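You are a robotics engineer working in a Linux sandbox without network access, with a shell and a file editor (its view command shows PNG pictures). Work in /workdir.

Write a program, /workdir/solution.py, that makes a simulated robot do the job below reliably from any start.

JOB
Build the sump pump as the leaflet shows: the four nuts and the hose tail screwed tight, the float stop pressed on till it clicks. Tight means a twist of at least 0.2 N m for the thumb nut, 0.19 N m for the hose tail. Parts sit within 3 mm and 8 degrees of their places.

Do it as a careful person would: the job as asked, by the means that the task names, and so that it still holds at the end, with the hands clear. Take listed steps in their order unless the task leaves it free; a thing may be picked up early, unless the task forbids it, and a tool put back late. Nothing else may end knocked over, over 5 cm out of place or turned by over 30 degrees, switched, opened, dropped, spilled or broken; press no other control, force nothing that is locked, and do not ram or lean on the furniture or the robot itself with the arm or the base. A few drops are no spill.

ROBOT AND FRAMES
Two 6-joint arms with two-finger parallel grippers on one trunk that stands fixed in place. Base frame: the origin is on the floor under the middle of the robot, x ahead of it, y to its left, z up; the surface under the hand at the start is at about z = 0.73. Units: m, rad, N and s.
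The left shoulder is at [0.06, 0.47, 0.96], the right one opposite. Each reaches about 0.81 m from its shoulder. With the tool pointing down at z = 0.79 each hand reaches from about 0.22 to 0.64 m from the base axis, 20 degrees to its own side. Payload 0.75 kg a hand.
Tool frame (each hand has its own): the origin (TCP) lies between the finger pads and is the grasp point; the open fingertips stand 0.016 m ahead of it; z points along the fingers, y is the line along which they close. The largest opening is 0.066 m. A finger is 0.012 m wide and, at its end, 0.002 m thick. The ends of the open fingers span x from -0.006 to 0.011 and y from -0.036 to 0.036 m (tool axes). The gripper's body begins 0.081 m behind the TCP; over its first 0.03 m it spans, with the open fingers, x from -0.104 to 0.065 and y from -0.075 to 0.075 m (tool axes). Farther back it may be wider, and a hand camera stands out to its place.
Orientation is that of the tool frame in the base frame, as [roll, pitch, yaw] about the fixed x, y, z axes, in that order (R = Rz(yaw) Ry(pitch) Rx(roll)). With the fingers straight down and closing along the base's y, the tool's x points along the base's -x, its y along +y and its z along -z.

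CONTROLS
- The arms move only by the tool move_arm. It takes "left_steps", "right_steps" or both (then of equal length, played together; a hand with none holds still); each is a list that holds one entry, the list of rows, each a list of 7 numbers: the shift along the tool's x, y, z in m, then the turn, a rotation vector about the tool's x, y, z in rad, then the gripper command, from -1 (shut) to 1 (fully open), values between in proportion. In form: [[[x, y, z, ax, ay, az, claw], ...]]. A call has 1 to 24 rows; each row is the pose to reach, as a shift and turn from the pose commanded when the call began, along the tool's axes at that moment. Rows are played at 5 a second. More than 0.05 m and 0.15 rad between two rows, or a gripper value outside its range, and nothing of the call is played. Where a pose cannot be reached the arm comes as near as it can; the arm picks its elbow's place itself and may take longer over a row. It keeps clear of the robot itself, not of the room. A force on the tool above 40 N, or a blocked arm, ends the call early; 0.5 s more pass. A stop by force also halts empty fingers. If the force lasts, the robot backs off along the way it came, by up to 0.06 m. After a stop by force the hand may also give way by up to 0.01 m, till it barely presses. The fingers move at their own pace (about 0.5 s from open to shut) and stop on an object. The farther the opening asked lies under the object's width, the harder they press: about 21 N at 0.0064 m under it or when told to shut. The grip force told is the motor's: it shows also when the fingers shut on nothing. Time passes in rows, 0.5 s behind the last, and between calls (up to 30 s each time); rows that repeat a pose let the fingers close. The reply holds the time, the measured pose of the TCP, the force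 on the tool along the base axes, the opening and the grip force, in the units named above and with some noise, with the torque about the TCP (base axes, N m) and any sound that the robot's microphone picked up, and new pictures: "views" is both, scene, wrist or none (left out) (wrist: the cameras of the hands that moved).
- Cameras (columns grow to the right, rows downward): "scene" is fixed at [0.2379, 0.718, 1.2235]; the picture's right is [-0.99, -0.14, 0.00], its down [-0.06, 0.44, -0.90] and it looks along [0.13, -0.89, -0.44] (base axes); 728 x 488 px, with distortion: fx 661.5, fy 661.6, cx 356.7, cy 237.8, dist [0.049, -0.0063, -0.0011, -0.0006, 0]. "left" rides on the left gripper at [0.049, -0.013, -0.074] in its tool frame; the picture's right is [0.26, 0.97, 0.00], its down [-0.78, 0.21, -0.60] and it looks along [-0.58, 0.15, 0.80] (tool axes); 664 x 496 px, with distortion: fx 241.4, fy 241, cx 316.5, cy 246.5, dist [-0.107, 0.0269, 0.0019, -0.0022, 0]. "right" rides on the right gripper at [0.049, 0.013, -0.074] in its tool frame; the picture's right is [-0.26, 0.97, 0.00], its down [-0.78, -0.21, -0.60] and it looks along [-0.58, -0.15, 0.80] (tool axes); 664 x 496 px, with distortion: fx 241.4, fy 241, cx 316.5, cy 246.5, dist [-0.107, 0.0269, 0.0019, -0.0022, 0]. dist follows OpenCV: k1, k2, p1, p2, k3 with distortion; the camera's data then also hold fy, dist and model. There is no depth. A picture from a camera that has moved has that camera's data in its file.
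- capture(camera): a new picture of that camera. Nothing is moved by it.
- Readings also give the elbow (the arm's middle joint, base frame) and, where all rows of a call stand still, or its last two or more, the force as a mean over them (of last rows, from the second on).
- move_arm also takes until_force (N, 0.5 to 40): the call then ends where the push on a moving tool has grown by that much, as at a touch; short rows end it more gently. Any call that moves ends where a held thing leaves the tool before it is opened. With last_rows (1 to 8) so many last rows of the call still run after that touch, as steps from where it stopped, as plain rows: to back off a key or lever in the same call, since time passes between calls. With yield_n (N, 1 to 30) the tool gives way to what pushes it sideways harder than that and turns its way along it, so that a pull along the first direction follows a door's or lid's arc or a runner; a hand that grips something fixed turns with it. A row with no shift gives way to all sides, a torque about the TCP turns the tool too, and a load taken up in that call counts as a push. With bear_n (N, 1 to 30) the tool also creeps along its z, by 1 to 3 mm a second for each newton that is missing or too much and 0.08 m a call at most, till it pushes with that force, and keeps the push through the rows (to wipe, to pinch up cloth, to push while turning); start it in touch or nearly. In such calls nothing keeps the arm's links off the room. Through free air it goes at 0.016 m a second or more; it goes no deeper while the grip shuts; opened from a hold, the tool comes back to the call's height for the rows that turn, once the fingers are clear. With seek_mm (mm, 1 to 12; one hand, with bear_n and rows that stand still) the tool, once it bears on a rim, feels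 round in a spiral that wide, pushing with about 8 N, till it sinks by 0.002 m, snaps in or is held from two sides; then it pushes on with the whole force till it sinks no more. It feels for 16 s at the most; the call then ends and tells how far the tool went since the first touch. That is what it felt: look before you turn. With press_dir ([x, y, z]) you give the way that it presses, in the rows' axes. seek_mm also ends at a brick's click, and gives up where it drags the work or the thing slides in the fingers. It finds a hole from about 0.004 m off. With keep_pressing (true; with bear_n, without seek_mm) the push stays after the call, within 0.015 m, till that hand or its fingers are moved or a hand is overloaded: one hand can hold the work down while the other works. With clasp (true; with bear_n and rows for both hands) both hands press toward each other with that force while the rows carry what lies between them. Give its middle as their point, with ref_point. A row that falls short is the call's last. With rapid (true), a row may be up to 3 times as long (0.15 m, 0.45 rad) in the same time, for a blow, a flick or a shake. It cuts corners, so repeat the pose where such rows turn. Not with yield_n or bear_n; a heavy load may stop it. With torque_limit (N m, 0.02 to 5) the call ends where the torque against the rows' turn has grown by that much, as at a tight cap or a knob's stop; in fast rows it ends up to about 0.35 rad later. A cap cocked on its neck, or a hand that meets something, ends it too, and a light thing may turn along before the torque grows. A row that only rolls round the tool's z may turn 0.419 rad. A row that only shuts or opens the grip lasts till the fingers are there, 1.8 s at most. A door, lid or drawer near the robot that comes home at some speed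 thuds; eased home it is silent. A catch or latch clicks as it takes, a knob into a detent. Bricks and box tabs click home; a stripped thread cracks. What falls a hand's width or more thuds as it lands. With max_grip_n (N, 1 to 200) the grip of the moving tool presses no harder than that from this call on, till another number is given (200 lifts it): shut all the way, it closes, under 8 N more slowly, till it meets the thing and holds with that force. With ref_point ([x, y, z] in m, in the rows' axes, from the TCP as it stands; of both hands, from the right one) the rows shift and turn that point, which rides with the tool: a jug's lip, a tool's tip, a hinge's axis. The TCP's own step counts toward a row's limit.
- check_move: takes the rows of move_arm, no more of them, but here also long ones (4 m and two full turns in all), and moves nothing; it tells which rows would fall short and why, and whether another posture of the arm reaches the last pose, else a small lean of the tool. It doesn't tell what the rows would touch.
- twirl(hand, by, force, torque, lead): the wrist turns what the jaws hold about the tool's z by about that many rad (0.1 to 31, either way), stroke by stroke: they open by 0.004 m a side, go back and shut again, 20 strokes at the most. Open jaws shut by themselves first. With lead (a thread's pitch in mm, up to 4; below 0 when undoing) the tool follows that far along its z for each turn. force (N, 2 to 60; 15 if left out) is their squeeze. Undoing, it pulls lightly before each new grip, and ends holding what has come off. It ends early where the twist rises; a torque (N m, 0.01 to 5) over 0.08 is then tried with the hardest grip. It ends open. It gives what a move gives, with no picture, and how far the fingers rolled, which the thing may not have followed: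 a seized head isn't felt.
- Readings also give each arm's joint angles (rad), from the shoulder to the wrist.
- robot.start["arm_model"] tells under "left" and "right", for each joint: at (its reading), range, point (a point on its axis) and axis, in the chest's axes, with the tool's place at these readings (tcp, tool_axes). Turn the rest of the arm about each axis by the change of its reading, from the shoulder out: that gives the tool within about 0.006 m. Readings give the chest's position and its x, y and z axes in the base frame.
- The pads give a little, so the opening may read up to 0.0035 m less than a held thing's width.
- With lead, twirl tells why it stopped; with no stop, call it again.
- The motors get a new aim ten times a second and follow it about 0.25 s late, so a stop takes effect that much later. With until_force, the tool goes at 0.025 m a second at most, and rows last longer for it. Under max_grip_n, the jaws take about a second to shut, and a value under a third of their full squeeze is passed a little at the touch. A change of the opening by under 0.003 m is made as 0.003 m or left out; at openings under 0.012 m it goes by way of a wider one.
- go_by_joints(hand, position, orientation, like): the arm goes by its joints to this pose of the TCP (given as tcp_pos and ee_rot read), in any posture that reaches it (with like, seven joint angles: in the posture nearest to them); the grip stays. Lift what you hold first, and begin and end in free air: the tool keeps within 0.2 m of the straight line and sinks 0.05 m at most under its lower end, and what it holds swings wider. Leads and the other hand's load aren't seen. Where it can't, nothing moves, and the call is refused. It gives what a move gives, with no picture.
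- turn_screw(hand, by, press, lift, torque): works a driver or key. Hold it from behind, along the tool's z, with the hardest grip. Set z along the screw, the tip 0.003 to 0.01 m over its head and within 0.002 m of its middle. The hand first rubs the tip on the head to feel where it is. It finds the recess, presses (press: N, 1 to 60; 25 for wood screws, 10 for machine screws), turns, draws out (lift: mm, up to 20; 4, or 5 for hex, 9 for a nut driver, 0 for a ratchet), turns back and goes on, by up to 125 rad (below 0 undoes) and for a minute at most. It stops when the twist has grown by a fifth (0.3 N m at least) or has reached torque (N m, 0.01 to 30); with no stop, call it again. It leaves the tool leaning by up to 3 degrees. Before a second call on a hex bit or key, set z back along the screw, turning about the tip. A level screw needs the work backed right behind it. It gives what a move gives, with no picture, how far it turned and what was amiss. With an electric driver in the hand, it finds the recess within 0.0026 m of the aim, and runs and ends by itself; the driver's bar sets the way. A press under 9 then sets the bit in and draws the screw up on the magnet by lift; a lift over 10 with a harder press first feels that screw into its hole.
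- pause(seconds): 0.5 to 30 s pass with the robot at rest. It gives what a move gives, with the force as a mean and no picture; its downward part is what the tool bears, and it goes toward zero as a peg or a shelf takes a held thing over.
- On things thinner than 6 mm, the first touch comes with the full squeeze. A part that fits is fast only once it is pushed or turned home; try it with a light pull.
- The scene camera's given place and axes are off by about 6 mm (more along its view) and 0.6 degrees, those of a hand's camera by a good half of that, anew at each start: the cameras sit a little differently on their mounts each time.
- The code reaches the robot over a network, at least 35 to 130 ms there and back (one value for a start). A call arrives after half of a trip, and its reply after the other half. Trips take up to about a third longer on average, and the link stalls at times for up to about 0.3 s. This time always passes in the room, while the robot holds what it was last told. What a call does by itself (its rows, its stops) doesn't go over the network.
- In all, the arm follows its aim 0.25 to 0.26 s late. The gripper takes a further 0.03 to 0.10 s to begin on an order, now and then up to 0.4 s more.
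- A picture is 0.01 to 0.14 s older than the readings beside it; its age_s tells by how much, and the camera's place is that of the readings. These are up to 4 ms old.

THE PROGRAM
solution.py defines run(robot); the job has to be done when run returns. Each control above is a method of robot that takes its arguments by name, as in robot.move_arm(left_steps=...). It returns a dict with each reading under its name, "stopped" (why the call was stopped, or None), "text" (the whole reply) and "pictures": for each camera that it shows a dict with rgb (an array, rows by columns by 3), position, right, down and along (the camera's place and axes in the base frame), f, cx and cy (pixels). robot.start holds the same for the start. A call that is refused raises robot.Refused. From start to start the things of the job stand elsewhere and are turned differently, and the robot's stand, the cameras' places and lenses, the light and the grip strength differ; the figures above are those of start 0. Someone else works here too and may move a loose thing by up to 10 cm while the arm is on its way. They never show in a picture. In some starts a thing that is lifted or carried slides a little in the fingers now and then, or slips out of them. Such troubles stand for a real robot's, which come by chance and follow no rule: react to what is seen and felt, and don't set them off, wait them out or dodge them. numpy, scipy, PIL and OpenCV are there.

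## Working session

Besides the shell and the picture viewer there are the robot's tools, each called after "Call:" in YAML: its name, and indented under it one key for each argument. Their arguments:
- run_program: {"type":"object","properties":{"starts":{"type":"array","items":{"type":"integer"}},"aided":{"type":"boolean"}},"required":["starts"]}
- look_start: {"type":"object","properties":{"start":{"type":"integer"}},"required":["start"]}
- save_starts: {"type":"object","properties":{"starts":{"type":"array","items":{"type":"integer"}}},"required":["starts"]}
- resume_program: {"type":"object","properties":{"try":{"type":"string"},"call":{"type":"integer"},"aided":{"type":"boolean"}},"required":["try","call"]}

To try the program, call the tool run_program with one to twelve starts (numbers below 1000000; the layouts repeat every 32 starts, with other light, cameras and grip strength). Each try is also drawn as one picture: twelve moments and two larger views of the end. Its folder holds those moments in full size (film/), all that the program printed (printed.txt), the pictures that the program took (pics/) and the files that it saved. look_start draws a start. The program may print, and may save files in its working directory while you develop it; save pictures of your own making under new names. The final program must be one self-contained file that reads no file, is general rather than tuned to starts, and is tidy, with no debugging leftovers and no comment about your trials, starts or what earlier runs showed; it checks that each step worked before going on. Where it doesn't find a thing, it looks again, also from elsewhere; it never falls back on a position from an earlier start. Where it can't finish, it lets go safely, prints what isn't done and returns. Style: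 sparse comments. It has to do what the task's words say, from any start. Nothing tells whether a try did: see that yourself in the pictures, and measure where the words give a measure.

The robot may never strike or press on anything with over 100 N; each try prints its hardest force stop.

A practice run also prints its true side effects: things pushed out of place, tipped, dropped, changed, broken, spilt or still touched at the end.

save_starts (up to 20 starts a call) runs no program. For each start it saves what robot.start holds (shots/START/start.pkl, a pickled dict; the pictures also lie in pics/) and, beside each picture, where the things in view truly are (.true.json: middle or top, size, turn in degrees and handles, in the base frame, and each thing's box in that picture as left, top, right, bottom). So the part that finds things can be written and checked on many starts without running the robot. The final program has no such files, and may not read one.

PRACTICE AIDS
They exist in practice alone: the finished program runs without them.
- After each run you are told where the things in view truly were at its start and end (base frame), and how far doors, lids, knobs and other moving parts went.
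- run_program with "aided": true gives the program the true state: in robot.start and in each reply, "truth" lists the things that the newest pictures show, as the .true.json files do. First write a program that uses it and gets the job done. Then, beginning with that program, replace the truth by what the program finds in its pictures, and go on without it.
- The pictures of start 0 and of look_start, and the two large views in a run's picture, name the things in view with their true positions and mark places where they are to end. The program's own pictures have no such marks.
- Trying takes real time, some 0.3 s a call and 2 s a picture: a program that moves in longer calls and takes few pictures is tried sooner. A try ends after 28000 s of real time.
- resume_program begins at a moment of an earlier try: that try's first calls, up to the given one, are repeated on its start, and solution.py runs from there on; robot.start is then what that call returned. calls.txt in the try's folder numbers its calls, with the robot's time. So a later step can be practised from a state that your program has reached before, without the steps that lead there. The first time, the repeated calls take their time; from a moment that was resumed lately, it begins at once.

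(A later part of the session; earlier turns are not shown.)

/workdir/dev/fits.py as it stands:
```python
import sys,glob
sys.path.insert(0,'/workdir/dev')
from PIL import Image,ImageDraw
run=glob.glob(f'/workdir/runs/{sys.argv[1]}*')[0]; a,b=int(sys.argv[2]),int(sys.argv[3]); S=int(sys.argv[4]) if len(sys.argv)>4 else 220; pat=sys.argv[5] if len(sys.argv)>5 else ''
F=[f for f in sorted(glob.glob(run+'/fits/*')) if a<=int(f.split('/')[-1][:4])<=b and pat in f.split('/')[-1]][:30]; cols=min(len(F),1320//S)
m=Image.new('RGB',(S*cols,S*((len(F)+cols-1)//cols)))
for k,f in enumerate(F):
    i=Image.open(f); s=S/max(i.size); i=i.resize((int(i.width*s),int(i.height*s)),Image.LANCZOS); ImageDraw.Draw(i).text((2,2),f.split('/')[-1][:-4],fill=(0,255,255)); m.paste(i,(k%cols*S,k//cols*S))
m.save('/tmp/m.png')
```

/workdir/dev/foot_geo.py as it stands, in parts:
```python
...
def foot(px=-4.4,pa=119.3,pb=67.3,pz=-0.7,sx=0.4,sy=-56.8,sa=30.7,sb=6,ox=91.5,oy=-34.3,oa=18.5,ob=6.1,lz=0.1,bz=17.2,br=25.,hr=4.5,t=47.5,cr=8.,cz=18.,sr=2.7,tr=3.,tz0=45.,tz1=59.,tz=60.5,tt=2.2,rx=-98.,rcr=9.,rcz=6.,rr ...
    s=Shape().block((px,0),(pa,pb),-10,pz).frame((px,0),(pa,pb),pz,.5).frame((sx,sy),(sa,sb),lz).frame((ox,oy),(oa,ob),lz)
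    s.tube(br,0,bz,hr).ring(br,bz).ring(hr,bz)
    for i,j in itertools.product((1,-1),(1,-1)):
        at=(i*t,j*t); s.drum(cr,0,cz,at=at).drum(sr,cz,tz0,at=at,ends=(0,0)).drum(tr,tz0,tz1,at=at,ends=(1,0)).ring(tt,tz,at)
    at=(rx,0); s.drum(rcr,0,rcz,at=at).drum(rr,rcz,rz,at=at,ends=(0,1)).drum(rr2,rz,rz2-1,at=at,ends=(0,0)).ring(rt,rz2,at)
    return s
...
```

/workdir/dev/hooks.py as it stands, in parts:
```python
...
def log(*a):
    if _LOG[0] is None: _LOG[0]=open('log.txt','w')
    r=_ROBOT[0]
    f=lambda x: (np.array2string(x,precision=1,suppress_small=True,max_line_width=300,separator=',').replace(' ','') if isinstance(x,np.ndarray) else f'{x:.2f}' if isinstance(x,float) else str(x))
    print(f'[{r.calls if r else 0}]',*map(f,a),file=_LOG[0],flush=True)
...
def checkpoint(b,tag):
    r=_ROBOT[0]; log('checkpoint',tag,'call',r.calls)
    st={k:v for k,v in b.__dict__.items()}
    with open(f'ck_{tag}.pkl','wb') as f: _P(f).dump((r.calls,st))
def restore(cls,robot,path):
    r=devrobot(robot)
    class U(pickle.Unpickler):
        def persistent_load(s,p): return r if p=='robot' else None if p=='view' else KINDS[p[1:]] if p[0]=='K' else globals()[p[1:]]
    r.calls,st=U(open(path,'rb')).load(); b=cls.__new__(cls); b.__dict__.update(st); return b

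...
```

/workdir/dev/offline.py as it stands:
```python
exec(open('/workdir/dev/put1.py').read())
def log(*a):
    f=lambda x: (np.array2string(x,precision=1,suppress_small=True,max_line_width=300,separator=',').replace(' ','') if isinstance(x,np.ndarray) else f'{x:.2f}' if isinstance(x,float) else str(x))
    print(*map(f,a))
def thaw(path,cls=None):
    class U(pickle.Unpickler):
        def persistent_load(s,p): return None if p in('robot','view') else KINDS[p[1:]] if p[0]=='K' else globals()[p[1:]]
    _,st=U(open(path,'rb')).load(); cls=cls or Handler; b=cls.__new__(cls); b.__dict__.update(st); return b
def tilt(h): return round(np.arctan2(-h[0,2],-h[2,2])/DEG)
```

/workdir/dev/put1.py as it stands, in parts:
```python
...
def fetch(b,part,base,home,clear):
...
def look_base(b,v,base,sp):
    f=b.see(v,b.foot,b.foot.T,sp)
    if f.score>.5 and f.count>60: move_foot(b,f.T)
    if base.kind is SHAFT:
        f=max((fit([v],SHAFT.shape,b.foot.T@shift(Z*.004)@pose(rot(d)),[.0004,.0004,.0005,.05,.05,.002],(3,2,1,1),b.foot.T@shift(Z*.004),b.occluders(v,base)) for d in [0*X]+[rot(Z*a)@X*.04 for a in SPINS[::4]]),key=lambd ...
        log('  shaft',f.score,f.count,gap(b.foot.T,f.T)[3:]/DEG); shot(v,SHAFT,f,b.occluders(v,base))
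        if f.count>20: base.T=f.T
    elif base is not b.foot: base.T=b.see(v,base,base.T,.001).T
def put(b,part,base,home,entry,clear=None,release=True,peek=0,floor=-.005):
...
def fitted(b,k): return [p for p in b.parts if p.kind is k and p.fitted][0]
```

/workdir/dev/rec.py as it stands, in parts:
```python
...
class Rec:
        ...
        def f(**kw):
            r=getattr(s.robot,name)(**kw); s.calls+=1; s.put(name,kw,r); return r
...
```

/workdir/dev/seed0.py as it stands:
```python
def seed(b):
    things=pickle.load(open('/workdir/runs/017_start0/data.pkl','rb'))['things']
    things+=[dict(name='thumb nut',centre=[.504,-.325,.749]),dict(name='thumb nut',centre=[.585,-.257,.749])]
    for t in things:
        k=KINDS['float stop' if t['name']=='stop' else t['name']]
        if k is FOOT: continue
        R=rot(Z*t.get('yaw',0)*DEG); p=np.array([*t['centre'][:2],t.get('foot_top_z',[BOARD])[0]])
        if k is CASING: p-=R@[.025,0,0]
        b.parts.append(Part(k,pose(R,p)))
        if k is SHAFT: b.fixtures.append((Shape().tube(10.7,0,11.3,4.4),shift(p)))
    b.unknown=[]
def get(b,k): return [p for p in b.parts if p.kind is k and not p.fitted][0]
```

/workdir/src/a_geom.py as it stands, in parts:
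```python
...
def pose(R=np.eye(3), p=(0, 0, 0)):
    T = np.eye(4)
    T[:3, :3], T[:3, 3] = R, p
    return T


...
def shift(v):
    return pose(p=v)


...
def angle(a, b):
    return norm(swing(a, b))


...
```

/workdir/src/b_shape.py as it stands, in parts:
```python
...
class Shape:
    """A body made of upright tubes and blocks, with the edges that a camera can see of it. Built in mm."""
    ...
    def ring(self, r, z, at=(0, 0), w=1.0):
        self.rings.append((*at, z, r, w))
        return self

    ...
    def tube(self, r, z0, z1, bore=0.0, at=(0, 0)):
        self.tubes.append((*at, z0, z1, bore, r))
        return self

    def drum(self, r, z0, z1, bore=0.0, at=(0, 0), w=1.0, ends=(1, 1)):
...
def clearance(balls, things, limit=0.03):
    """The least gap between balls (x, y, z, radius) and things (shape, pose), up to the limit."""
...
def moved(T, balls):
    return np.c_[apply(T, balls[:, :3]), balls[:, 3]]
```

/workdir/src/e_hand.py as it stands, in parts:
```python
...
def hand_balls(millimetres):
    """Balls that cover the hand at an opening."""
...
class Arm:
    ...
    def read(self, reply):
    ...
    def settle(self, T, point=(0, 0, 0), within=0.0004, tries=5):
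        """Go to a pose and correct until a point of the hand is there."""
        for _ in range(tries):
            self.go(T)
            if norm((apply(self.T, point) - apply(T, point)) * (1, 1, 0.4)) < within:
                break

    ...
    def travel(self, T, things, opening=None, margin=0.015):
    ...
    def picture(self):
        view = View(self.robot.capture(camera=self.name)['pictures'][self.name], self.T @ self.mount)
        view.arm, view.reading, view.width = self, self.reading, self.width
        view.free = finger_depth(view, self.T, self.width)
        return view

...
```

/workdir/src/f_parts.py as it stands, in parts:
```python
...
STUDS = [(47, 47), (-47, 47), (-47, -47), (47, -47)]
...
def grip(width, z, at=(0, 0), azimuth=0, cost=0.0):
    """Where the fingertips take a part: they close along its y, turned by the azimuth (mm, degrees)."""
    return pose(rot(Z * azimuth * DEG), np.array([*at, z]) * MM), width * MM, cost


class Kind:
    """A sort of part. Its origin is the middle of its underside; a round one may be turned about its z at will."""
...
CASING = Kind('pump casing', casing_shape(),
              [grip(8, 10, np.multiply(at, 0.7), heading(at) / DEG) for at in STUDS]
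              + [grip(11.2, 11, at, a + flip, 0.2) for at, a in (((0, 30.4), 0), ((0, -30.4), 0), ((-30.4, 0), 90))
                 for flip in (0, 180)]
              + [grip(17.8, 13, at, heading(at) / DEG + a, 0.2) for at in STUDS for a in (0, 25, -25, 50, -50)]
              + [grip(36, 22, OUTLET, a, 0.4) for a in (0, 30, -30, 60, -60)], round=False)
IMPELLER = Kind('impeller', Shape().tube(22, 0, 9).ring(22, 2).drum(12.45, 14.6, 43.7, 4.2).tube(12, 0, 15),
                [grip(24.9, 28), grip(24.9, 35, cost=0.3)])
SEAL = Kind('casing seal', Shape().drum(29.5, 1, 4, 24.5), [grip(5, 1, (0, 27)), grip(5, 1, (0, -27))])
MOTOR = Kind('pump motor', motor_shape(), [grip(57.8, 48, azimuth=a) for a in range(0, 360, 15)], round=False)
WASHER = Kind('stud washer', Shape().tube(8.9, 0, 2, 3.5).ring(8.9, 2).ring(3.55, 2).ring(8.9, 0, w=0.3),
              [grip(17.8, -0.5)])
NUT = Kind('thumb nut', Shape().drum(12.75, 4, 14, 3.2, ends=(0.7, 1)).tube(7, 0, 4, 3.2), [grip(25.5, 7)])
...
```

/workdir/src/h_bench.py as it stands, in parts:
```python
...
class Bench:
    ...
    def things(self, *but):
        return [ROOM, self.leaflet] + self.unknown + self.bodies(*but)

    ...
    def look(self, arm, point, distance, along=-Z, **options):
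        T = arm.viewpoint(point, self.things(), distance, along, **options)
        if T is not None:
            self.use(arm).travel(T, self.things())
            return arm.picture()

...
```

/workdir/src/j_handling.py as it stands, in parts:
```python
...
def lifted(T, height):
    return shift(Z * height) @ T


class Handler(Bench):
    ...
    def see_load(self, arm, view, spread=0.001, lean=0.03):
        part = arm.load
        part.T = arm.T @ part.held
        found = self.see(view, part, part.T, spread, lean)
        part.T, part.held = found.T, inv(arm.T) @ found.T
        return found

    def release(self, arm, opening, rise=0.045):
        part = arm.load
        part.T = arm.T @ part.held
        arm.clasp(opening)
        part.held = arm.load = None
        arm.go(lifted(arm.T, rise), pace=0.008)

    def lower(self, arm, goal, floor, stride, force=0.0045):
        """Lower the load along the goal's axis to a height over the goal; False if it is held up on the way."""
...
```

View /workdir/start0/pics/000_scene.png

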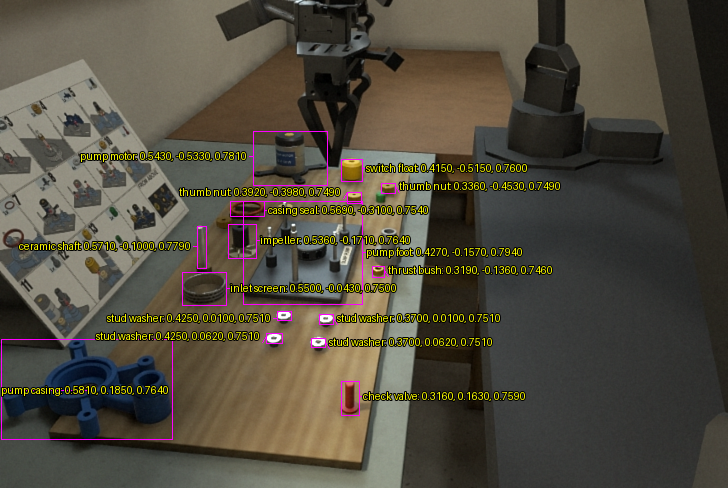

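```bash
cd /workdir; python3 - <<'E'
s=open('src/f_parts.py').read()
old=s[s.index("IMPELLER = Kind"):s.index("SEAL = Kind")]
new='''IMPELLER = Kind('impeller', Shape().tube(21.9, 0, 9).ring(21.9, 1.5).drum(12.4, 14.4, 42.3, ends=(1, 0.7))
                .tube(11.15, 0, 44, 4.2).ring(11.15, 44, w=0.7).ring(4.2, 44),
                [grip(24.8, 28), grip(24.8, 35, cost=0.3)])
'''
s=s.replace(old,new)
open('src/f_parts.py','w').write(s)
E
cat dev/rec.py dev/xarm.py
cat > solution.py <<'E'
exec(open('/workdir/dev/put1.py').read())
def run(robot):
    b=restore(Handler,robot,'/workdir/runs/025_start0/ck_impeller.pkl'); p=get(b,SEAL)
    cas=fitted(b,CASING); imp=fitted(b,IMPELLER); imp.T=b.foot.T@shift(Z*.0262)
    arm,home,opening=fetch(b,p,cas,shift(Z*(.0191+.006)),.035)
    goal=cas.T@home
    arm.travel(lifted(goal,.05)@inv(p.held),b.things())
    for h,sp in((.03,.004),(.004,.001)):
        v=arm.picture(); b.see_load(arm,v,.001,.06); look_base(b,v,cas,sp); goal=cas.T@home
        log('tilt of load',gap(goal,arm.T@p.held)[3:]/DEG)
        arm.settle(lifted(goal,h)@inv(p.held),p.held[:3,3],tries=3)
    v=arm.picture(); b.see_load(arm,v,.001,.06); look_base(b,v,cas,.001); goal=cas.T@home
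    arm.settle(lifted(goal,.002)@inv(p.held),p.held[:3,3],tries=3)
    b.lower(arm,goal,-.005,.002)
    b.see_load(arm,arm.picture(),.001,.06)
    checkpoint(b,'sealheld')
    b.release(arm,.010,.04)
    v=arm.picture(); look_base(b,v,cas,.001); f=b.see(v,p,cas.T@shift(Z*.0191),.002,.06)
    log('RESULT',gap(cas.T,f.T)[:3]/MM,angle(f.axis,Z)/DEG); p.T=f.T; p.fitted=True
    v=b.look(arm,p.middle,.14); f=b.see(v,p,cas.T@shift(Z*.0191),.002,.06)
    checkpoint(b,'seal')
E
```

```text
import pickle
class Rec:
    """logs all calls; pictures are referenced by their number per camera"""
    def __init__(s,robot):
        s.robot=robot; s.Refused=robot.Refused; s.start=robot.start; s.n={}; s.f=open('log.pkl','wb'); s.calls=0; s.tag=None; s.truth=None; s.put('start',{},robot.start)
    def put(s,name,kw,r):
        d={k:v for k,v in r.items() if k!='pictures'}; d['pics']={}
        for c,p in (r.get('pictures') or {}).items():
            d['pics'][c]=s.n.get(c,0); p['number']=s.n.get(c,0); s.truth=r.get('truth'); s.n[c]=s.n.get(c,0)+1
        pickle.dump((name,kw,d,s.tag),s.f); s.f.flush()
    def __getattr__(s,name):
        def f(**kw):
            r=getattr(s.robot,name)(**kw); s.calls+=1; s.put(name,kw,r); return r
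        return f
def readlog(d):
    import glob
    L=[]; f=open(d+'/log.pkl','rb'); files={c:sorted(glob.glob(d+f'/pics/*_{c}.png'),key=lambda a:int(a.split('/')[-1].split('_')[0])) for c in('left','right','scene')}
    while True:
        try: L.append(pickle.load(f))
        except EOFError: break
        L[-1][2]['files']={c:files[c][k] for c,k in L[-1][2]['pics'].items() if k<len(files[c])}
    return L
exec(open('/workdir/dev/lib.py').read())
from rec import *
SH={'left':np.array([.06,.47,.96]),'right':np.array([.06,-.47,.96])}
def readT(r,n): return pose(Rotation.from_euler('xyz',r[n+'_ee_rot']).as_matrix(),r[n+'_tcp_pos'])
def readq(r,n):
    q=np.array(r[n+'_joint angles'])[[0,1,3,4,5,6]]
    return q*([-1,1,1,-1,1,-1] if n=='left' else 1)
def okq(q): return q is not None and (q>LOW+.03).all() and (q<HIGH-.03).all() and q[2]>.4 and q[4]>.25
class XArm:
    def __init__(s,robot,n): s.r=robot; s.n=n; s.sh=SH[n]; s.last=robot.start; s.T=readT(s.last,n); s.g=1.
    def sync(s,T):
        s.r.tag=(s.n,T); s.last=s.r.go_by_joints(hand=s.n,position=T[:3,3].tolist(),orientation=Rotation.from_matrix(T[:3,:3]).as_euler('xyz').tolist()); s.T=T
    def rows(s,P,g=None,**kw):
        s.g=s.g if g is None else g
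        s.r.tag=(s.n,P[-1])
        s.last=s.r.move_arm(**{s.n+'_steps':[[[*gap(s.T,T).tolist(),s.g] for T in P]]},**kw); s.T=P[-1]
        ex=[l for l in s.last['text'].split('\n') if not l.startswith(('left_','right_','chest','t:','left joints','right joints'))]
        if ex: print('   !!',ex)
    def go(s,T,g=None,hold=0,st=.04,n=1,**kw):
        x=gap(s.T,T); n=max(n,int(np.ceil(max(norm(x[:3])/st,norm(x[3:])/.14))))
        P=[s.T@step(x*k/n) for k in range(1,n+1)]+[T]*hold
        while len(P)>24: s.rows(P[:20]); P=P[20:]
        s.rows(P,g,**kw)
    def show(s,tag=''):
        l=s.last; M=readT(l,s.n)
        print(tag,'t',l['t'],'err',((M-s.T)[:3,3]*1e3).round(1),'dq',((solve(s.sh,M)-solve(s.sh,s.T))*1e3).round(1),'F',l[s.n+'_wrist_force'],'M',l[s.n+'_moment'],'w',l[s.n+'_grip_width'],l[s.n+'_grip_force'])
exec(open('/workdir/dev/hooks.py').read())
class FakeRobot:
    def __init__(s,start): s.start=start
def startviews(s):
    d=pickle.load(open(f'/workdir/shots/{s}/start.pkl','rb')); out=[]
    for n in SH:
        R=FakeRobot(d); R.capture=lambda camera:d; a=Arm(R,n); v=a.picture(); a.find_fingers(v); out.append(a.picture())
    return out
def packview(v):
    return dict(n=v.arm.name,number=v.number,T=v.T,reading=v.reading,width=v.width,mount=v.arm.mount,offsets=v.arm.offsets.copy())
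def unpack(run,p):
    files=sorted(glob.glob(run+f"/pics/*_{p['n']}.png"),key=lambda a:int(a.split('/')[-1].split('_')[0]))
    path=files[p['number']]; v=View(loadpic(path),p['T']); v.path=path; v.width=p['width']; v.tool=p['T']@inv(p['mount'])
    v.free=finger_depth(v,v.tool,v.width); return v
def mosaic(views,z=.745,pitch=.001):
    xs=np.arange(.75,.18,-pitch); ys=np.arange(.48,-.72,-pitch); P=np.stack([*np.meshgrid(xs,ys,indexing='ij'),np.full((len(xs),len(ys)),z)],-1)
    out=np.zeros(P.shape[:2]+(3,),np.uint8); best=np.full(P.shape[:2],9.); cnt=np.zeros(P.shape[:2])
    for v in views:
        uv=v.project(P).astype(np.float32); d=np.linalg.norm(P-v.T[:3,3],axis=-1); ok=v.shows(uv,10)&(apply(inv(v.T),P)[...,2]>0.03); c=d*d/(v.T[2,3]-z); m=ok&(c<best); best[m]=c[m]; out[m]=cv2.remap(v.rgb,uv,None,1)[m]; cnt+=ok&(c<.45)
    return out,best,cnt
```

Call:
resume_program:
  try: "025_start0"
  call: 253
  aided: true

```text
start 0: the program crashed; ended at 346 s after 0 calls; force stops 0; side effects: none; picture: runs/027_start0/film.png
truly, at the start (base frame, m): pump foot middle [0.427, -0.157, 0.794], turned -89.0 degrees; inlet screen middle [0.55, -0.043, 0.75], turned -95.0 degrees; ceramic shaft middle [0.571, -0.1, 0.779], turned -89.0 degrees; thrust bush middle [0.319, -0.136, 0.746], turned 70.0 degrees; pump casing middle [0.581, 0.185, 0.764], turned 168.0 degrees; impeller middle [0.536, -0.171, 0.764], turned 13.0 degrees; casing seal middle [0.569, -0.31, 0.754], turned -89.0 degrees; pump motor middle [0.543, -0.533, 0.781], turned 164.0 degrees; stud washer middle [0.425, 0.01, 0.751], turned -89.0 degrees; stud washer middle [0.425, 0.062, 0.751], turned -89.0 degrees; stud washer middle [0.37, 0.01, 0.751], turned -89.0 degrees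; stud washer middle [0.37, 0.062, 0.751], turned -89.0 degrees; check valve middle [0.316, 0.163, 0.759], turned 38.0 degrees; switch float middle [0.415, -0.515, 0.76], turned -21.0 degrees; thumb nut middle [0.336, -0.453, 0.749], turned -96.0 degrees; thumb nut middle [0.392, -0.398, 0.749], turned 144.0 degrees
truly, at the end (base frame, m): pump foot middle [0.427, -0.157, 0.794], turned -89.0 degrees; inlet screen middle [0.426, -0.161, 0.762], turned -91.0 degrees; ceramic shaft middle [0.427, -0.162, 0.795], turned -74.0 degrees; pump casing middle [0.428, -0.186, 0.794], turned -89.0 degrees; impeller middle [0.428, -0.162, 0.803], turned 30.0 degrees; casing seal middle [0.569, -0.31, 0.754], turned -89.0 degrees; pump motor middle [0.543, -0.533, 0.781], turned 164.0 degrees; stud washer middle [0.425, 0.062, 0.751], turned -89.0 degrees; stud washer middle [0.37, 0.01, 0.751], turned -89.0 degrees; stud washer middle [0.37, 0.062, 0.751], turned -89.0 degrees; check valve middle [0.316, 0.163, 0.759], turned 38.0 degrees; switch float middle [0.415, -0.515, 0.76], turned -21.0 degrees; thumb nut middle [0.336, -0.453, 0.749], turned -96.0 degrees; thumb nut middle [0.392, -0.398, 0.749], turned 144.0 degrees; thumb nut middle [0.504, -0.325, 0.749], turned 25.0 degrees; thumb nut middle [0.592, -0.255, 0.749], turned 89.0 degrees
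Traceback (most recent call last):
  File "solution.py", line 5, in run
    arm,home,opening=fetch(b,p,cas,shift(Z*(.0191+.006)),.035)
                     ~~~~~^^^^^^^^^^^^^^^^^^^^^^^^^^^^^^^^^^^^
  File "<string>", line 5, in fetch
TypeError: cannot unpack non-iterable NoneType object
```

```bash
cd /workdir; export OMP_NUM_THREADS=1 OPENBLAS_NUM_THREADS=1; cat > /tmp/t.py <<'E'
exec(open('/workdir/dev/offline.py').read())
b=thaw('/workdir/runs/025_start0/ck_impeller.pkl')
th=[(CASING.shape,shift(Z*.0172)),(IMPELLER.shape,shift(Z*.0262)),(FOOT.shape,np.eye(4)),(SHAFT.shape,shift(Z*.004))]
for h in (4,6,8,10,14):
  for tl in (0,24,36,48,60):
    out=[]
    for az in (0,15,45,90):
      for w in (5,9):
        tool=shift(Z*(.0363+h*MM))@pose(rot(Z*az*DEG))@grip(5,1,(0,27))[0]@pose(rot(Y*tl*DEG)@DOWN)@shift(-TIP)
        out.append(clearance(moved(tool,hand_balls(w)),th)*1e3)
    print(h,tl,np.array(out))
E
python3 /tmp/t.py
```

```text
4 0 [ 0.5  -1.42  0.5  -1.42  0.5  -1.42  0.5  -1.42]
4 24 [-1.53 -1.53 -1.53 -1.53 -1.53 -1.53 -1.53 -1.53]
4 36 [-1.56 -2.44 -1.56 -2.44 -1.56 -2.44 -1.56 -2.44]
4 48 [-1.48 -2.53 -1.48 -2.53 -1.48 -2.53 -1.48 -2.53]
4 60 [-2.3  -2.61 -2.3  -2.61 -2.3  -2.61 -2.3  -2.61]
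6 0 [ 0.56 -1.    0.56 -1.    0.56 -1.    0.56 -1.  ]
6 24 [ 0.47 -0.24  0.47 -0.24  0.47 -0.24  0.47 -0.24]
6 36 [-0.44 -0.44 -0.44 -0.44 -0.44 -0.44 -0.44 -0.44]
6 48 [-1.22 -1.22 -1.22 -1.22 -1.22 -1.22 -1.22 -1.22]
6 60 [-2.03 -1.83 -1.64 -1.83 -1.84 -1.83 -1.4  -1.83]
8 0 [ 1.15 -0.17  1.15 -0.17  1.15 -0.17  1.15 -0.17]
8 24 [1.89 0.68 1.89 0.68 1.89 0.68 1.89 0.68]
8 36 [1.56 1.39 1.56 1.39 1.56 1.39 1.56 1.39]
8 48 [0.78 0.78 0.78 0.78 0.78 0.78 0.78 0.78]
8 60 [-2.03 -0.6  -1.64  0.17  0.02  0.02  0.17  0.17]
10 0 [2.23 0.96 2.23 0.96 2.23 0.96 2.23 0.96]
10 24 [2.94 0.94 2.94 0.94 2.94 0.94 2.94 0.94]
10 36 [3.33 1.39 3.33 1.39 3.33 1.39 3.33 1.39]
10 48 [2.78 2.78 2.78 2.78 2.78 2.78 2.78 2.78]
10 60 [-2.03 -0.6  -0.31  0.19  1.34  1.5   0.51  1.85]
14 0 [3.12 1.39 3.12 1.39 3.12 1.39 3.12 1.39]
14 24 [3.54 1.78 3.54 1.78 3.54 1.78 3.54 1.78]
14 36 [4.3  2.83 4.3  2.83 4.3  2.83 4.3  2.83]
14 48 [4.96 3.33 4.96 3.33 4.96 3.33 4.96 3.33]
14 60 [0.34 0.34 0.25 1.29 1.34 1.5  1.48 1.85]
```

```bash
cd /workdir; python3 - <<'E'
s=open('solution.py').read()
s=s.replace("""    arm,home,opening=fetch(b,p,cas,shift(Z*(.0191+.006)),.035)
""","""    arm,home,opening=fetch(b,p,cas,shift(Z*(.0191+.036)),.01); home=shift(-Z*.030)@home
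""")
open('solution.py','w').write(s)
E
```

```text
(no output)
```

Call:
resume_program:
  try: "025_start0"
  call: 253
  aided: true

```text
start 0: the program ran to its end; ended at 382 s after 35 calls; force stops 0; side effects: none; picture: runs/028_start0/film.png
truly, at the start (base frame, m): pump foot middle [0.427, -0.157, 0.794], turned -89.0 degrees; inlet screen middle [0.55, -0.043, 0.75], turned -95.0 degrees; ceramic shaft middle [0.571, -0.1, 0.779], turned -89.0 degrees; thrust bush middle [0.319, -0.136, 0.746], turned 70.0 degrees; pump casing middle [0.581, 0.185, 0.764], turned 168.0 degrees; impeller middle [0.536, -0.171, 0.764], turned 13.0 degrees; casing seal middle [0.569, -0.31, 0.754], turned -89.0 degrees; pump motor middle [0.543, -0.533, 0.781], turned 164.0 degrees; stud washer middle [0.425, 0.01, 0.751], turned -89.0 degrees; stud washer middle [0.425, 0.062, 0.751], turned -89.0 degrees; stud washer middle [0.37, 0.01, 0.751], turned -89.0 degrees; stud washer middle [0.37, 0.062, 0.751], turned -89.0 degrees; check valve middle [0.316, 0.163, 0.759], turned 38.0 degrees; switch float middle [0.415, -0.515, 0.76], turned -21.0 degrees; thumb nut middle [0.336, -0.453, 0.749], turned -96.0 degrees; thumb nut middle [0.392, -0.398, 0.749], turned 144.0 degrees
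truly, at the end (base frame, m): pump foot middle [0.427, -0.157, 0.794], turned -89.0 degrees; inlet screen middle [0.426, -0.161, 0.762], turned -91.0 degrees; ceramic shaft middle [0.428, -0.162, 0.795], turned -77.0 degrees; pump casing middle [0.428, -0.186, 0.794], turned -89.0 degrees; impeller middle [0.428, -0.162, 0.803], turned 30.0 degrees; casing seal middle [0.427, -0.162, 0.793], turned -60.0 degrees; pump motor middle [0.543, -0.533, 0.781], turned 164.0 degrees; stud washer middle [0.425, 0.01, 0.751], turned -89.0 degrees; stud washer middle [0.425, 0.062, 0.751], turned -89.0 degrees; stud washer middle [0.37, 0.01, 0.751], turned -89.0 degrees; stud washer middle [0.37, 0.062, 0.751], turned -89.0 degrees; check valve middle [0.316, 0.163, 0.759], turned 38.0 degrees; switch float middle [0.415, -0.515, 0.76], turned -21.0 degrees; thumb nut middle [0.336, -0.453, 0.749], turned -96.0 degrees; thumb nut middle [0.392, -0.398, 0.749], turned 144.0 degrees; hose tail middle [0.308, -0.182, 0.766], turned -90.0 degrees
```

```bash
cd /workdir; cat runs/028*/log.txt; python3 dev/fits.py 028 0 999 260
```

```text
[253] plan casing seal 0.01 right 0.00 0.00 0.01
[256]   see casing seal 0.79 228 [-8.6,-2.6,1.6] [-1.,-0.7,-0.] | err -7.6,-4.8,2.1 tilt 1.2/0
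[260]   see casing seal 0.78 287 [0.2,-0.5,0.3] [0.3,-0.4,0.] | err -7.3,-5.2,2.4 tilt 1.3/0
[262] at [-0.3,0.5,-0.8]
[263] grip 4.20 5.00 20.90
[265]   see casing seal 0.69 201 [0.8,-0.2,0.7] [-1.2,-0.,-0.] | err -6.6,-4.6,2.0 tilt 2.3/1
[267]   see casing seal 0.76 200 [-0.1,0.1,0.2] [0.,0.6,-0.] | err -4.9,-2.1,-0.6 tilt 0.5/1
[267]   see pump foot 0.85 242 [0.4,-0.1,0.1] [0.1,0.,0.1] | err -5.7,-2.8,0.9 tilt 0.6/0
[267]   see pump casing 0.72 542 [-0.5,1.,-0.1] [0.1,0.6,0.1] | err -6.0,-3.5,-0.1 tilt 0.5/0
[267] tilt of load [-0.2,0.7,-0.]
[271]   see casing seal 0.74 201 [-0.,0.,0.1] [0.2,-0.1,0.] | err -5.5,-2.3,0.3 tilt 0.6/1
[271]   see pump foot 0.82 256 [-0.1,-0.,-0.1] [-0.1,-0.,-0.1] | err -5.6,-2.6,0.8 tilt 0.5/0
[271]   see pump casing 0.71 523 [-0.,-0.,0.1] [0.,-0.1,0.] | err -6.0,-3.3,-0.2 tilt 0.5/0
[271] tilt of load [0.1,-0.2,0.2]
[275]   see casing seal 0.67 193 [0.1,-0.2,-0.5] [-0.7,-0.4,-0.] | err -5.0,-3.2,-1.1 tilt 1.3/0
[275]   see pump foot 0.81 304 [0.2,0.3,-0.] [0.,0.,-0.] | err -5.4,-2.8,0.8 tilt 0.5/0
[275]   see pump casing 0.67 601 [-0.1,-0.1,0.1] [-0.1,-0.,0.1] | err -5.8,-3.5,-0.1 tilt 0.3/0
[279]   lower 0.10 [0.5,-0.8,0.2] [-0.3, 0.5, 1.2]
[280]   lower -1.90 [-0.7,-0.2,-3.3] [-0.2, -0.5, 0.9]
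[281]   lower -3.90 [-0.7,-0.3,-3.5] [0.0, -1.3, 3.9]
[282]   lower -5.00 [-0.5,-0.3,-3.6] [-1.7, -2.4, 6.4]
[283]   see casing seal 0.66 192 [0.1,-0.5,-0.5] [0.2,-0.6,0.] | err -4.3,-3.3,-1.4 tilt 0.8/1
[283] checkpoint sealheld call 283
[286]   see pump foot 0.83 245 [-0.,-0.3,0.1] [0.,-0.,0.1] | err -5.7,-2.8,0.9 tilt 0.6/0
[286]   see pump casing 0.76 523 [-0.,0.1,-0.2] [0.1,-0.1,-0.1] | err -6.0,-3.4,-0.1 tilt 0.5/0
[286]   see casing seal 0.66 173 [0.2,-1.2,2.7] [-1.1,2.7,-0.] | err -6.0,-2.7,3.4 tilt 2.7/0
[286] RESULT [0.2,-1.2,21.8] 2.75
[288]   see casing seal 0.73 190 [0.9,-1.6,-0.5] [2.,1.4,0.] | err -6.5,-3.3,0.1 tilt 2.9/0
[288] checkpoint seal call 288
```

View /tmp/m.png

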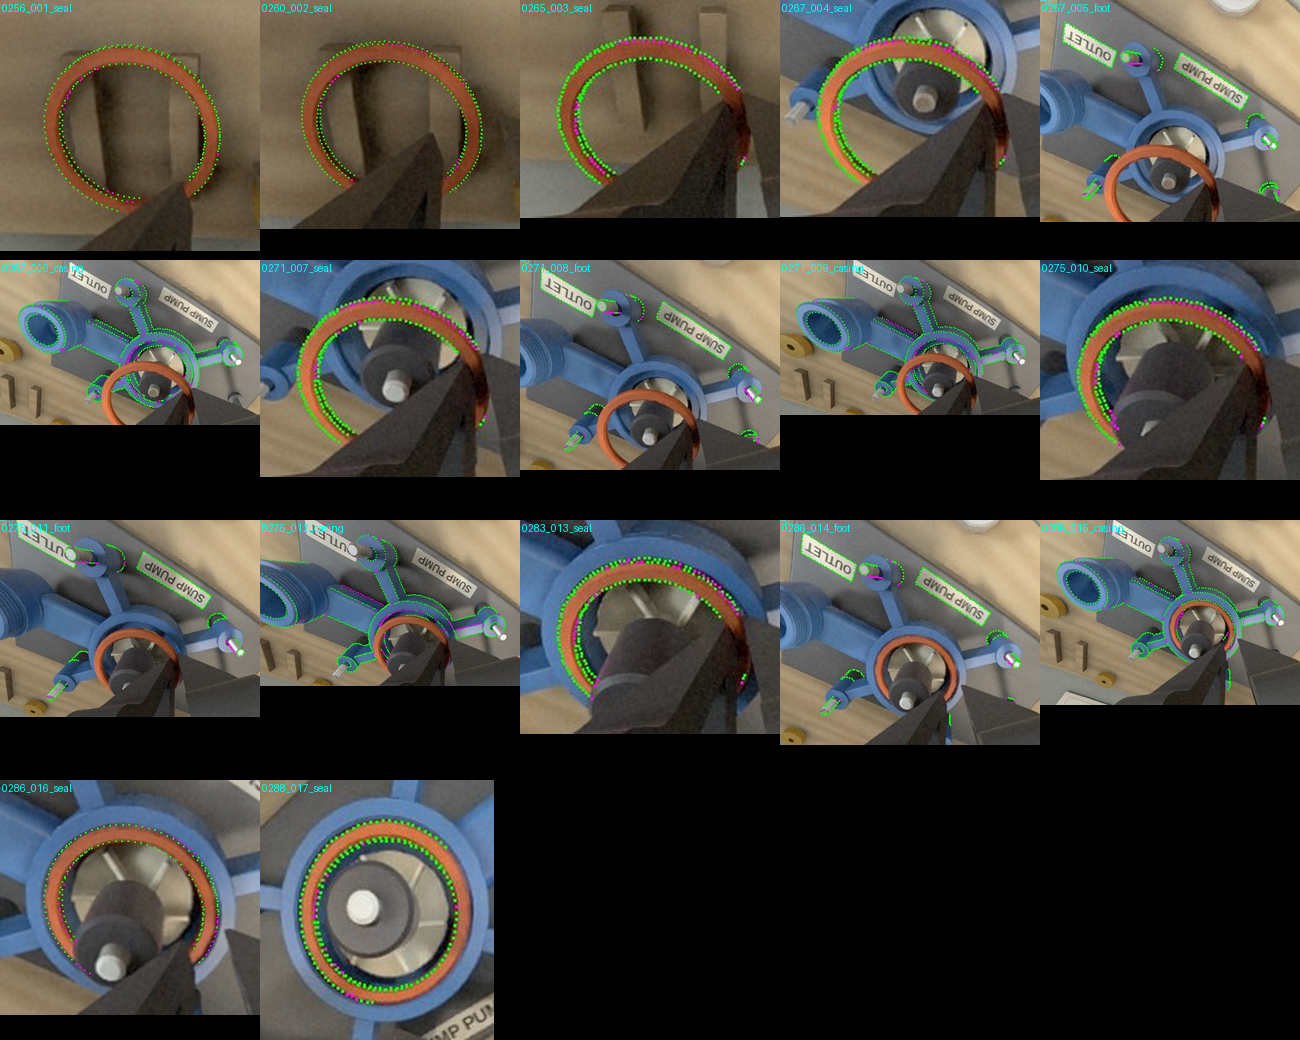

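```bash
cd /workdir; cat > solution.py <<'E'
exec(open('/workdir/dev/put1.py').read())
def run(robot):
    b=restore(Handler,robot,'/workdir/runs/028_start0/ck_seal.pkl')
    cas=fitted(b,CASING); fitted(b,SEAL).T=cas.T@shift(Z*.0191)
    put(b,get(b,MOTOR),b.foot,shift(Z*.042),.020,.038)
    for k,at in enumerate(STUDS):
        put(b,get(b,WASHER),b.foot,shift(np.array([*at,48.5])*MM),.0125,floor=-.003)
        checkpoint(b,f'washer{k}')
E
```

```text
(no output)
```

Call:
resume_program:
  try: "028_start0"
  call: 288
  aided: true

```text
start 0: the program crashed; ended at 523 s after 111 calls; force stops 0; side effects: sp washer2 is still touched; picture: runs/029_start0/film.png
truly, at the start (base frame, m): pump foot middle [0.427, -0.157, 0.794], turned -89.0 degrees; inlet screen middle [0.55, -0.043, 0.75], turned -95.0 degrees; ceramic shaft middle [0.571, -0.1, 0.779], turned -89.0 degrees; thrust bush middle [0.319, -0.136, 0.746], turned 70.0 degrees; pump casing middle [0.581, 0.185, 0.764], turned 168.0 degrees; impeller middle [0.536, -0.171, 0.764], turned 13.0 degrees; casing seal middle [0.569, -0.31, 0.754], turned -89.0 degrees; pump motor middle [0.543, -0.533, 0.781], turned 164.0 degrees; stud washer middle [0.425, 0.01, 0.751], turned -89.0 degrees; stud washer middle [0.425, 0.062, 0.751], turned -89.0 degrees; stud washer middle [0.37, 0.01, 0.751], turned -89.0 degrees; stud washer middle [0.37, 0.062, 0.751], turned -89.0 degrees; check valve middle [0.316, 0.163, 0.759], turned 38.0 degrees; switch float middle [0.415, -0.515, 0.76], turned -21.0 degrees; thumb nut middle [0.336, -0.453, 0.749], turned -96.0 degrees; thumb nut middle [0.392, -0.398, 0.749], turned 144.0 degrees
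truly, at the end (base frame, m): pump foot middle [0.427, -0.157, 0.794], turned -89.0 degrees; inlet screen middle [0.426, -0.161, 0.762], turned -91.0 degrees; pump casing middle [0.428, -0.186, 0.794], turned -89.0 degrees; pump motor middle [0.426, -0.162, 0.835], turned -89.0 degrees; stud washer middle [0.475, -0.209, 0.803], turned -16.0 degrees; stud washer middle [0.478, -0.123, 0.811], turned 16.0 degrees; stud washer middle [0.37, 0.01, 0.751], turned -89.0 degrees; stud washer middle [0.37, 0.062, 0.751], turned -89.0 degrees; check valve middle [0.316, 0.163, 0.759], turned 38.0 degrees; switch float middle [0.415, -0.515, 0.76], turned -21.0 degrees; thumb nut middle [0.336, -0.453, 0.749], turned -96.0 degrees; thumb nut middle [0.392, -0.398, 0.749], turned 144.0 degrees; thumb nut middle [0.504, -0.325, 0.749], turned 25.0 degrees; hose tail middle [0.308, -0.182, 0.766], turned -90.0 degrees; float stop middle [0.345, -0.408, 0.75], turned 168.0 degrees; sump pump board middle [0.457, -0.162, 0.742], turned -89.0 degrees
Traceback (most recent call last):
  File "solution.py", line 7, in run
    put(b,get(b,WASHER),b.foot,shift(np.array([*at,48.5])*MM),.0125,floor=-.003)
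    ~~~^^^^^^^^^^^^^^^^^^^^^^^^^^^^^^^^^^^^^^^^^^^^^^^^^^^^^^^^^^^^^^^^^^^^^^^^^
  File "<string>", line 42, in put
AssertionError
```

```bash
cd /workdir; grep -v "pump foot" runs/029*/log.txt | cut -c1-150 | tail -n 100; python3 dev/fits.py 029 0 999 165 washer
```

```text
[288] plan pump motor 0.06 right 0.00 0.01 0.05
[292]   see pump motor 0.67 489 [8.9,5.4,4.8] [0.1,0.2,-1.6] | err -10.2,-2.7,4.8 tilt 0.2/0
[295]   see pump motor 0.66 644 [0.2,0.4,-0.2] [-0.,0.,-0.1] | err -10.5,-3.0,4.6 tilt 0.3/0
[299] at [-0.9,0.7,-0.3]
[300] grip 57.70 57.80 20.90
[302]   see pump motor 0.67 591 [-0.8,-0.5,-0.1] [0.,0.4,0.] | err -9.8,-2.6,5.3 tilt 0.8/1
[304]   see pump motor 0.72 592 [0.1,-0.,0.] [-0.,-0.1,0.] | err -6.9,-1.5,1.3 tilt 1.0/0
[307]   see pump motor 0.70 591 [0.,-0.,-0.] [-0.,-0.,0.] | err -6.2,-1.0,0.9 tilt 0.8/1
[311]   start [0.3,0.,22.1] [-0.,0.,-0.1]
[312]   lower 19.14 [1.2,-1.1,18.1] [-0.4, -0.1, -5.0]
[313]   lower 16.14 [-0.1,-0.7,15.9] [0.9, 1.0, -3.9]
[314]   lower 13.14 [-0.2,-0.7,12.6] [1.7, -0.4, -3.4]
[315]   lower 10.14 [0.,-0.7,9.6] [1.9, -0.5, -4.3]
[316]   lower 10.00 [0.1,-0.8,9.2] [0.6, 0.6, -4.1]
[317]   lower 3.16 [0.1,-0.7,2.7] [1.0, 0.2, -4.0]
[318]   lower -2.84 [-0.1,-0.5,0.4] [-0.6, -1.4, 4.1]
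[319]   lower -5.00 [-0.3,-0.4,0.2] [-0.1, -2.2, 4.4]
[320]   see pump motor 0.70 579 [0.3,-0.2,0.1] [-0.3,-0.3,0.] | err -6.3,-1.9,1.2 tilt 0.8/0
[324]   see pump motor 0.68 497 [-0.1,-0.5,-0.4] [-0.,0.2,0.2] | err -6.2,-2.0,0.8 tilt 0.7/0
[324] RESULT pump motor 0.17 [0.,-1.,42.1] 0.69
[324] checkpoint motor call 324
[324] plan stud washer 0.43 right 12.00 0.01 0.12
[327]   see stud washer 0.86 43 [-2.7,-0.4,-2.1] [0.,-0.,0.] | err -1.6,-2.2,-2.1 tilt 0.0/0
[332]   see stud washer 0.74 61 [1.,-0.4,-0.6] [-0.1,0.6,0.] | err -0.6,-1.8,-2.7 tilt 0.6/0
[335] at [-0.5,0.4,-0.1]
[336] grip 17.10 17.80 20.90
[338]   see stud washer 0.66 42 [-0.5,-0.5,-0.3] [-0.9,-0.1,-0.] | err -0.8,-0.8,-3.1 tilt 0.8/0
[340]   see stud washer 0.63 42 [-0.3,-0.,0.1] [-0.2,-0.5,0.] | err -7.5,-0.6,-1.4 tilt 0.3/0
[343]   see stud washer 0.70 42 [-0.4,0.1,0.3] [-0.,-1.5,0.] | err -6.6,-0.9,-0.2 tilt 1.2/1
[348]   start [-0.2,-0.3,14.8] [-0.1,-0.1,0.1]
[349]   lower 11.76 [0.,-0.1,11.3] [0.7, 1.1, 0.9]
[350]   lower 8.76 [0.5,0.,9.8] [-0.5, 0.7, 1.7]
[351]   lower 5.76 [1.1,0.,6.2] [1.4, 0.9, 1.1]
[352]   lower 2.76 [1.1,0.1,2.8] [0.3, 0.6, 0.8]
[353]   lower 2.50 [1.1,0.1,2.8] [-0.2, 1.0, 0.6]
[354]   lower -3.00 [1.1,-0.5,0.5] [0.2, 0.1, 4.9]
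[355]   see stud washer 0.65 38 [-0.1,0.1,0.3] [-0.6,-0.8,-0.] | err -7.0,-1.0,-0.1 tilt 0.8/2
[359]   see stud washer 0.82 40 [-1.5,0.1,-1.9] [0.,0.1,-0.] | err -7.0,-2.2,1.6 tilt 0.9/0
[359] RESULT stud washer 0.54 [47.1,47.4,47.9] 0.88
[359] checkpoint washer call 359
[359] checkpoint washer0 call 359
[359] plan stud washer 1.64 right 12.00 1.07 0.27
[363]   see stud washer 0.82 44 [3.7,0.3,-1.4] [0.,0.1,-0.] | err -2.4,-2.9,-1.4 tilt 0.1/0
[368]   see stud washer 0.81 62 [0.3,0.2,0.1] [-0.1,0.1,0.] | err -2.4,-3.3,-1.3 tilt 0.2/0
[371] at [0.4,0.5,-1.1]
[372] grip 2.00 17.80 21.60
[374]   see stud washer 0.25 31 [-1.8,-0.1,-0.3] [0.1,-0.7,-0.] | err 5.5,-6.7,-2.2 tilt 0.7/88
[377]   see stud washer 0.27 29 [0.2,-0.6,0.2] [0.,0.,-0.] | err -8.5,5.2,1.0 tilt 0.7/89
[380]   see stud washer 0.21 28 [1.3,1.5,0.3] [-0.1,0.1,0.] | err -8.3,5.8,1.1 tilt 0.2/90
[385]   start [-0.3,0.3,14.8] [0.,0.,-0.]
[386]   lower 11.77 [1.4,0.2,12.3] [1.1, 0.5, 0.5]
[387]   lower 8.77 [1.4,0.1,7.5] [1.3, 0.3, 0.5]
[388]   lower 5.77 [1.7,0.1,7.4] [4.3, 3.0, -1.0]
[389]   lower 2.77 [2.,0.2,7.4] [1.5, -0.3, 4.4]
[390]   wiggle 1.50 [0.8,0.8,7.1] [-4.4, -1.3, 2.2]
[391]   lower 4.13 [1.2,0.9,7.] [3.6, 2.6, 8.8]
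[392]   lower 2.50 [1.1,0.7,7.] [0.1, -1.0, 5.1]
[393]   wiggle 3.00 [0.3,0.3,7.1] [-0.7, -1.1, 4.9]
[394]   lower 4.06 [0.4,0.3,7.] [-0.6, -1.1, 4.6]
[395]   lower 2.50 [1.,0.5,6.9] [1.9, 0.9, 9.0]
[396]   wiggle 3.00 [-0.9,-0.6,7.] [-3.6, -2.1, 4.5]
[397]   lower 3.99 [-0.6,-0.5,7.] [-4.4, -3.9, 2.9]
[398]   lower 2.50 [0.6,0.,7.] [-2.4, -3.7, 4.8]
[399]   see stud washer 0.27 32 [-1.3,0.3,-0.2] [-0.,-0.2,0.] | err -9.5,6.0,0.6 tilt 0.6/90
[399] checkpoint held call 399
```

View /tmp/m.png

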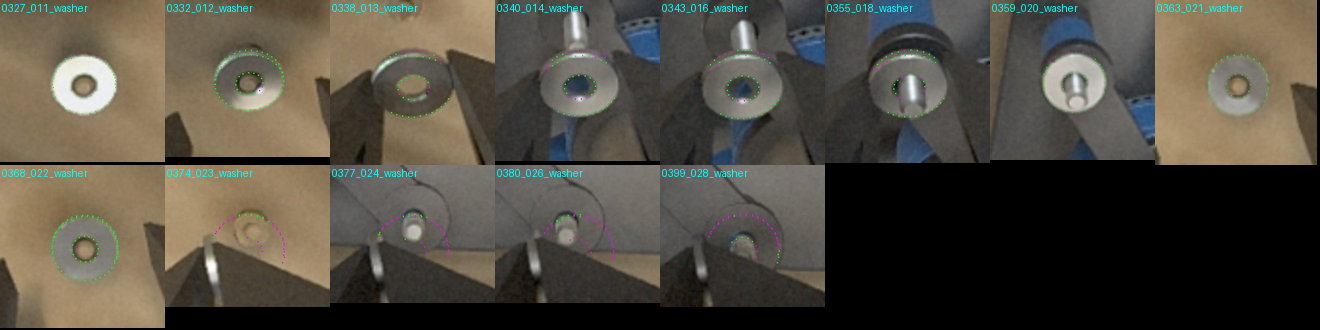

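```bash
cd /workdir; sed -i 's/\[grip(17.8, -0.5)\]/[grip(17.8, -3)]/' src/f_parts.py; cat > solution.py <<'E'
exec(open('/workdir/dev/put1.py').read())
def run(robot):
    b=restore(Handler,robot,'/workdir/runs/029_start0/ck_washer0.pkl')
    for k,at in list(enumerate(STUDS))[1:]:
        put(b,get(b,WASHER),b.foot,shift(np.array([*at,52])*MM),.009,floor=-.003)
        checkpoint(b,f'washer{k}')
    arm=put(b,get(b,NUT),b.foot,shift(np.array([*STUDS[0],50])*MM),.0107,release=False,floor=.002)
E
```

```text
(no output)
```

Call:
resume_program:
  try: "029_start0"
  call: 359
  aided: true

```text
start 0: the program ran to its end; ended at 630 s after 142 calls; force stops 0; side effects: sp nut1 is still touched; picture: runs/030_start0/film.png
truly, at the start (base frame, m): pump foot middle [0.427, -0.157, 0.794], turned -89.0 degrees; inlet screen middle [0.55, -0.043, 0.75], turned -95.0 degrees; ceramic shaft middle [0.571, -0.1, 0.779], turned -89.0 degrees; thrust bush middle [0.319, -0.136, 0.746], turned 70.0 degrees; pump casing middle [0.581, 0.185, 0.764], turned 168.0 degrees; impeller middle [0.536, -0.171, 0.764], turned 13.0 degrees; casing seal middle [0.569, -0.31, 0.754], turned -89.0 degrees; pump motor middle [0.543, -0.533, 0.781], turned 164.0 degrees; stud washer middle [0.425, 0.01, 0.751], turned -89.0 degrees; stud washer middle [0.425, 0.062, 0.751], turned -89.0 degrees; stud washer middle [0.37, 0.01, 0.751], turned -89.0 degrees; stud washer middle [0.37, 0.062, 0.751], turned -89.0 degrees; check valve middle [0.316, 0.163, 0.759], turned 38.0 degrees; switch float middle [0.415, -0.515, 0.76], turned -21.0 degrees; thumb nut middle [0.336, -0.453, 0.749], turned -96.0 degrees; thumb nut middle [0.392, -0.398, 0.749], turned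 144.0 degrees
truly, at the end (base frame, m): pump foot middle [0.427, -0.157, 0.794], turned -89.0 degrees; inlet screen middle [0.426, -0.161, 0.762], turned -91.0 degrees; pump casing middle [0.428, -0.186, 0.794], turned -89.0 degrees; pump motor middle [0.426, -0.162, 0.835], turned -89.0 degrees; stud washer middle [0.474, -0.114, 0.803], turned 14.0 degrees; stud washer middle [0.375, -0.119, 0.811], turned -42.0 degrees; stud washer middle [0.381, -0.209, 0.803], turned -106.0 degrees; check valve middle [0.316, 0.163, 0.759], turned 38.0 degrees; switch float middle [0.415, -0.515, 0.76], turned -21.0 degrees; thumb nut middle [0.474, -0.208, 0.817], turned -134.0 degrees; thumb nut middle [0.393, -0.398, 0.749], turned 144.0 degrees; thumb nut middle [0.592, -0.255, 0.749], turned 89.0 degrees; hose tail middle [0.308, -0.182, 0.766], turned -90.0 degrees; float stop middle [0.345, -0.408, 0.75], turned 168.0 degrees; sump pump board middle [0.457, -0.161, 0.742], turned -89.0 degrees; sump pump leaflet middle [0.776, -0.116, 0.863], turned -90.0 degrees
```

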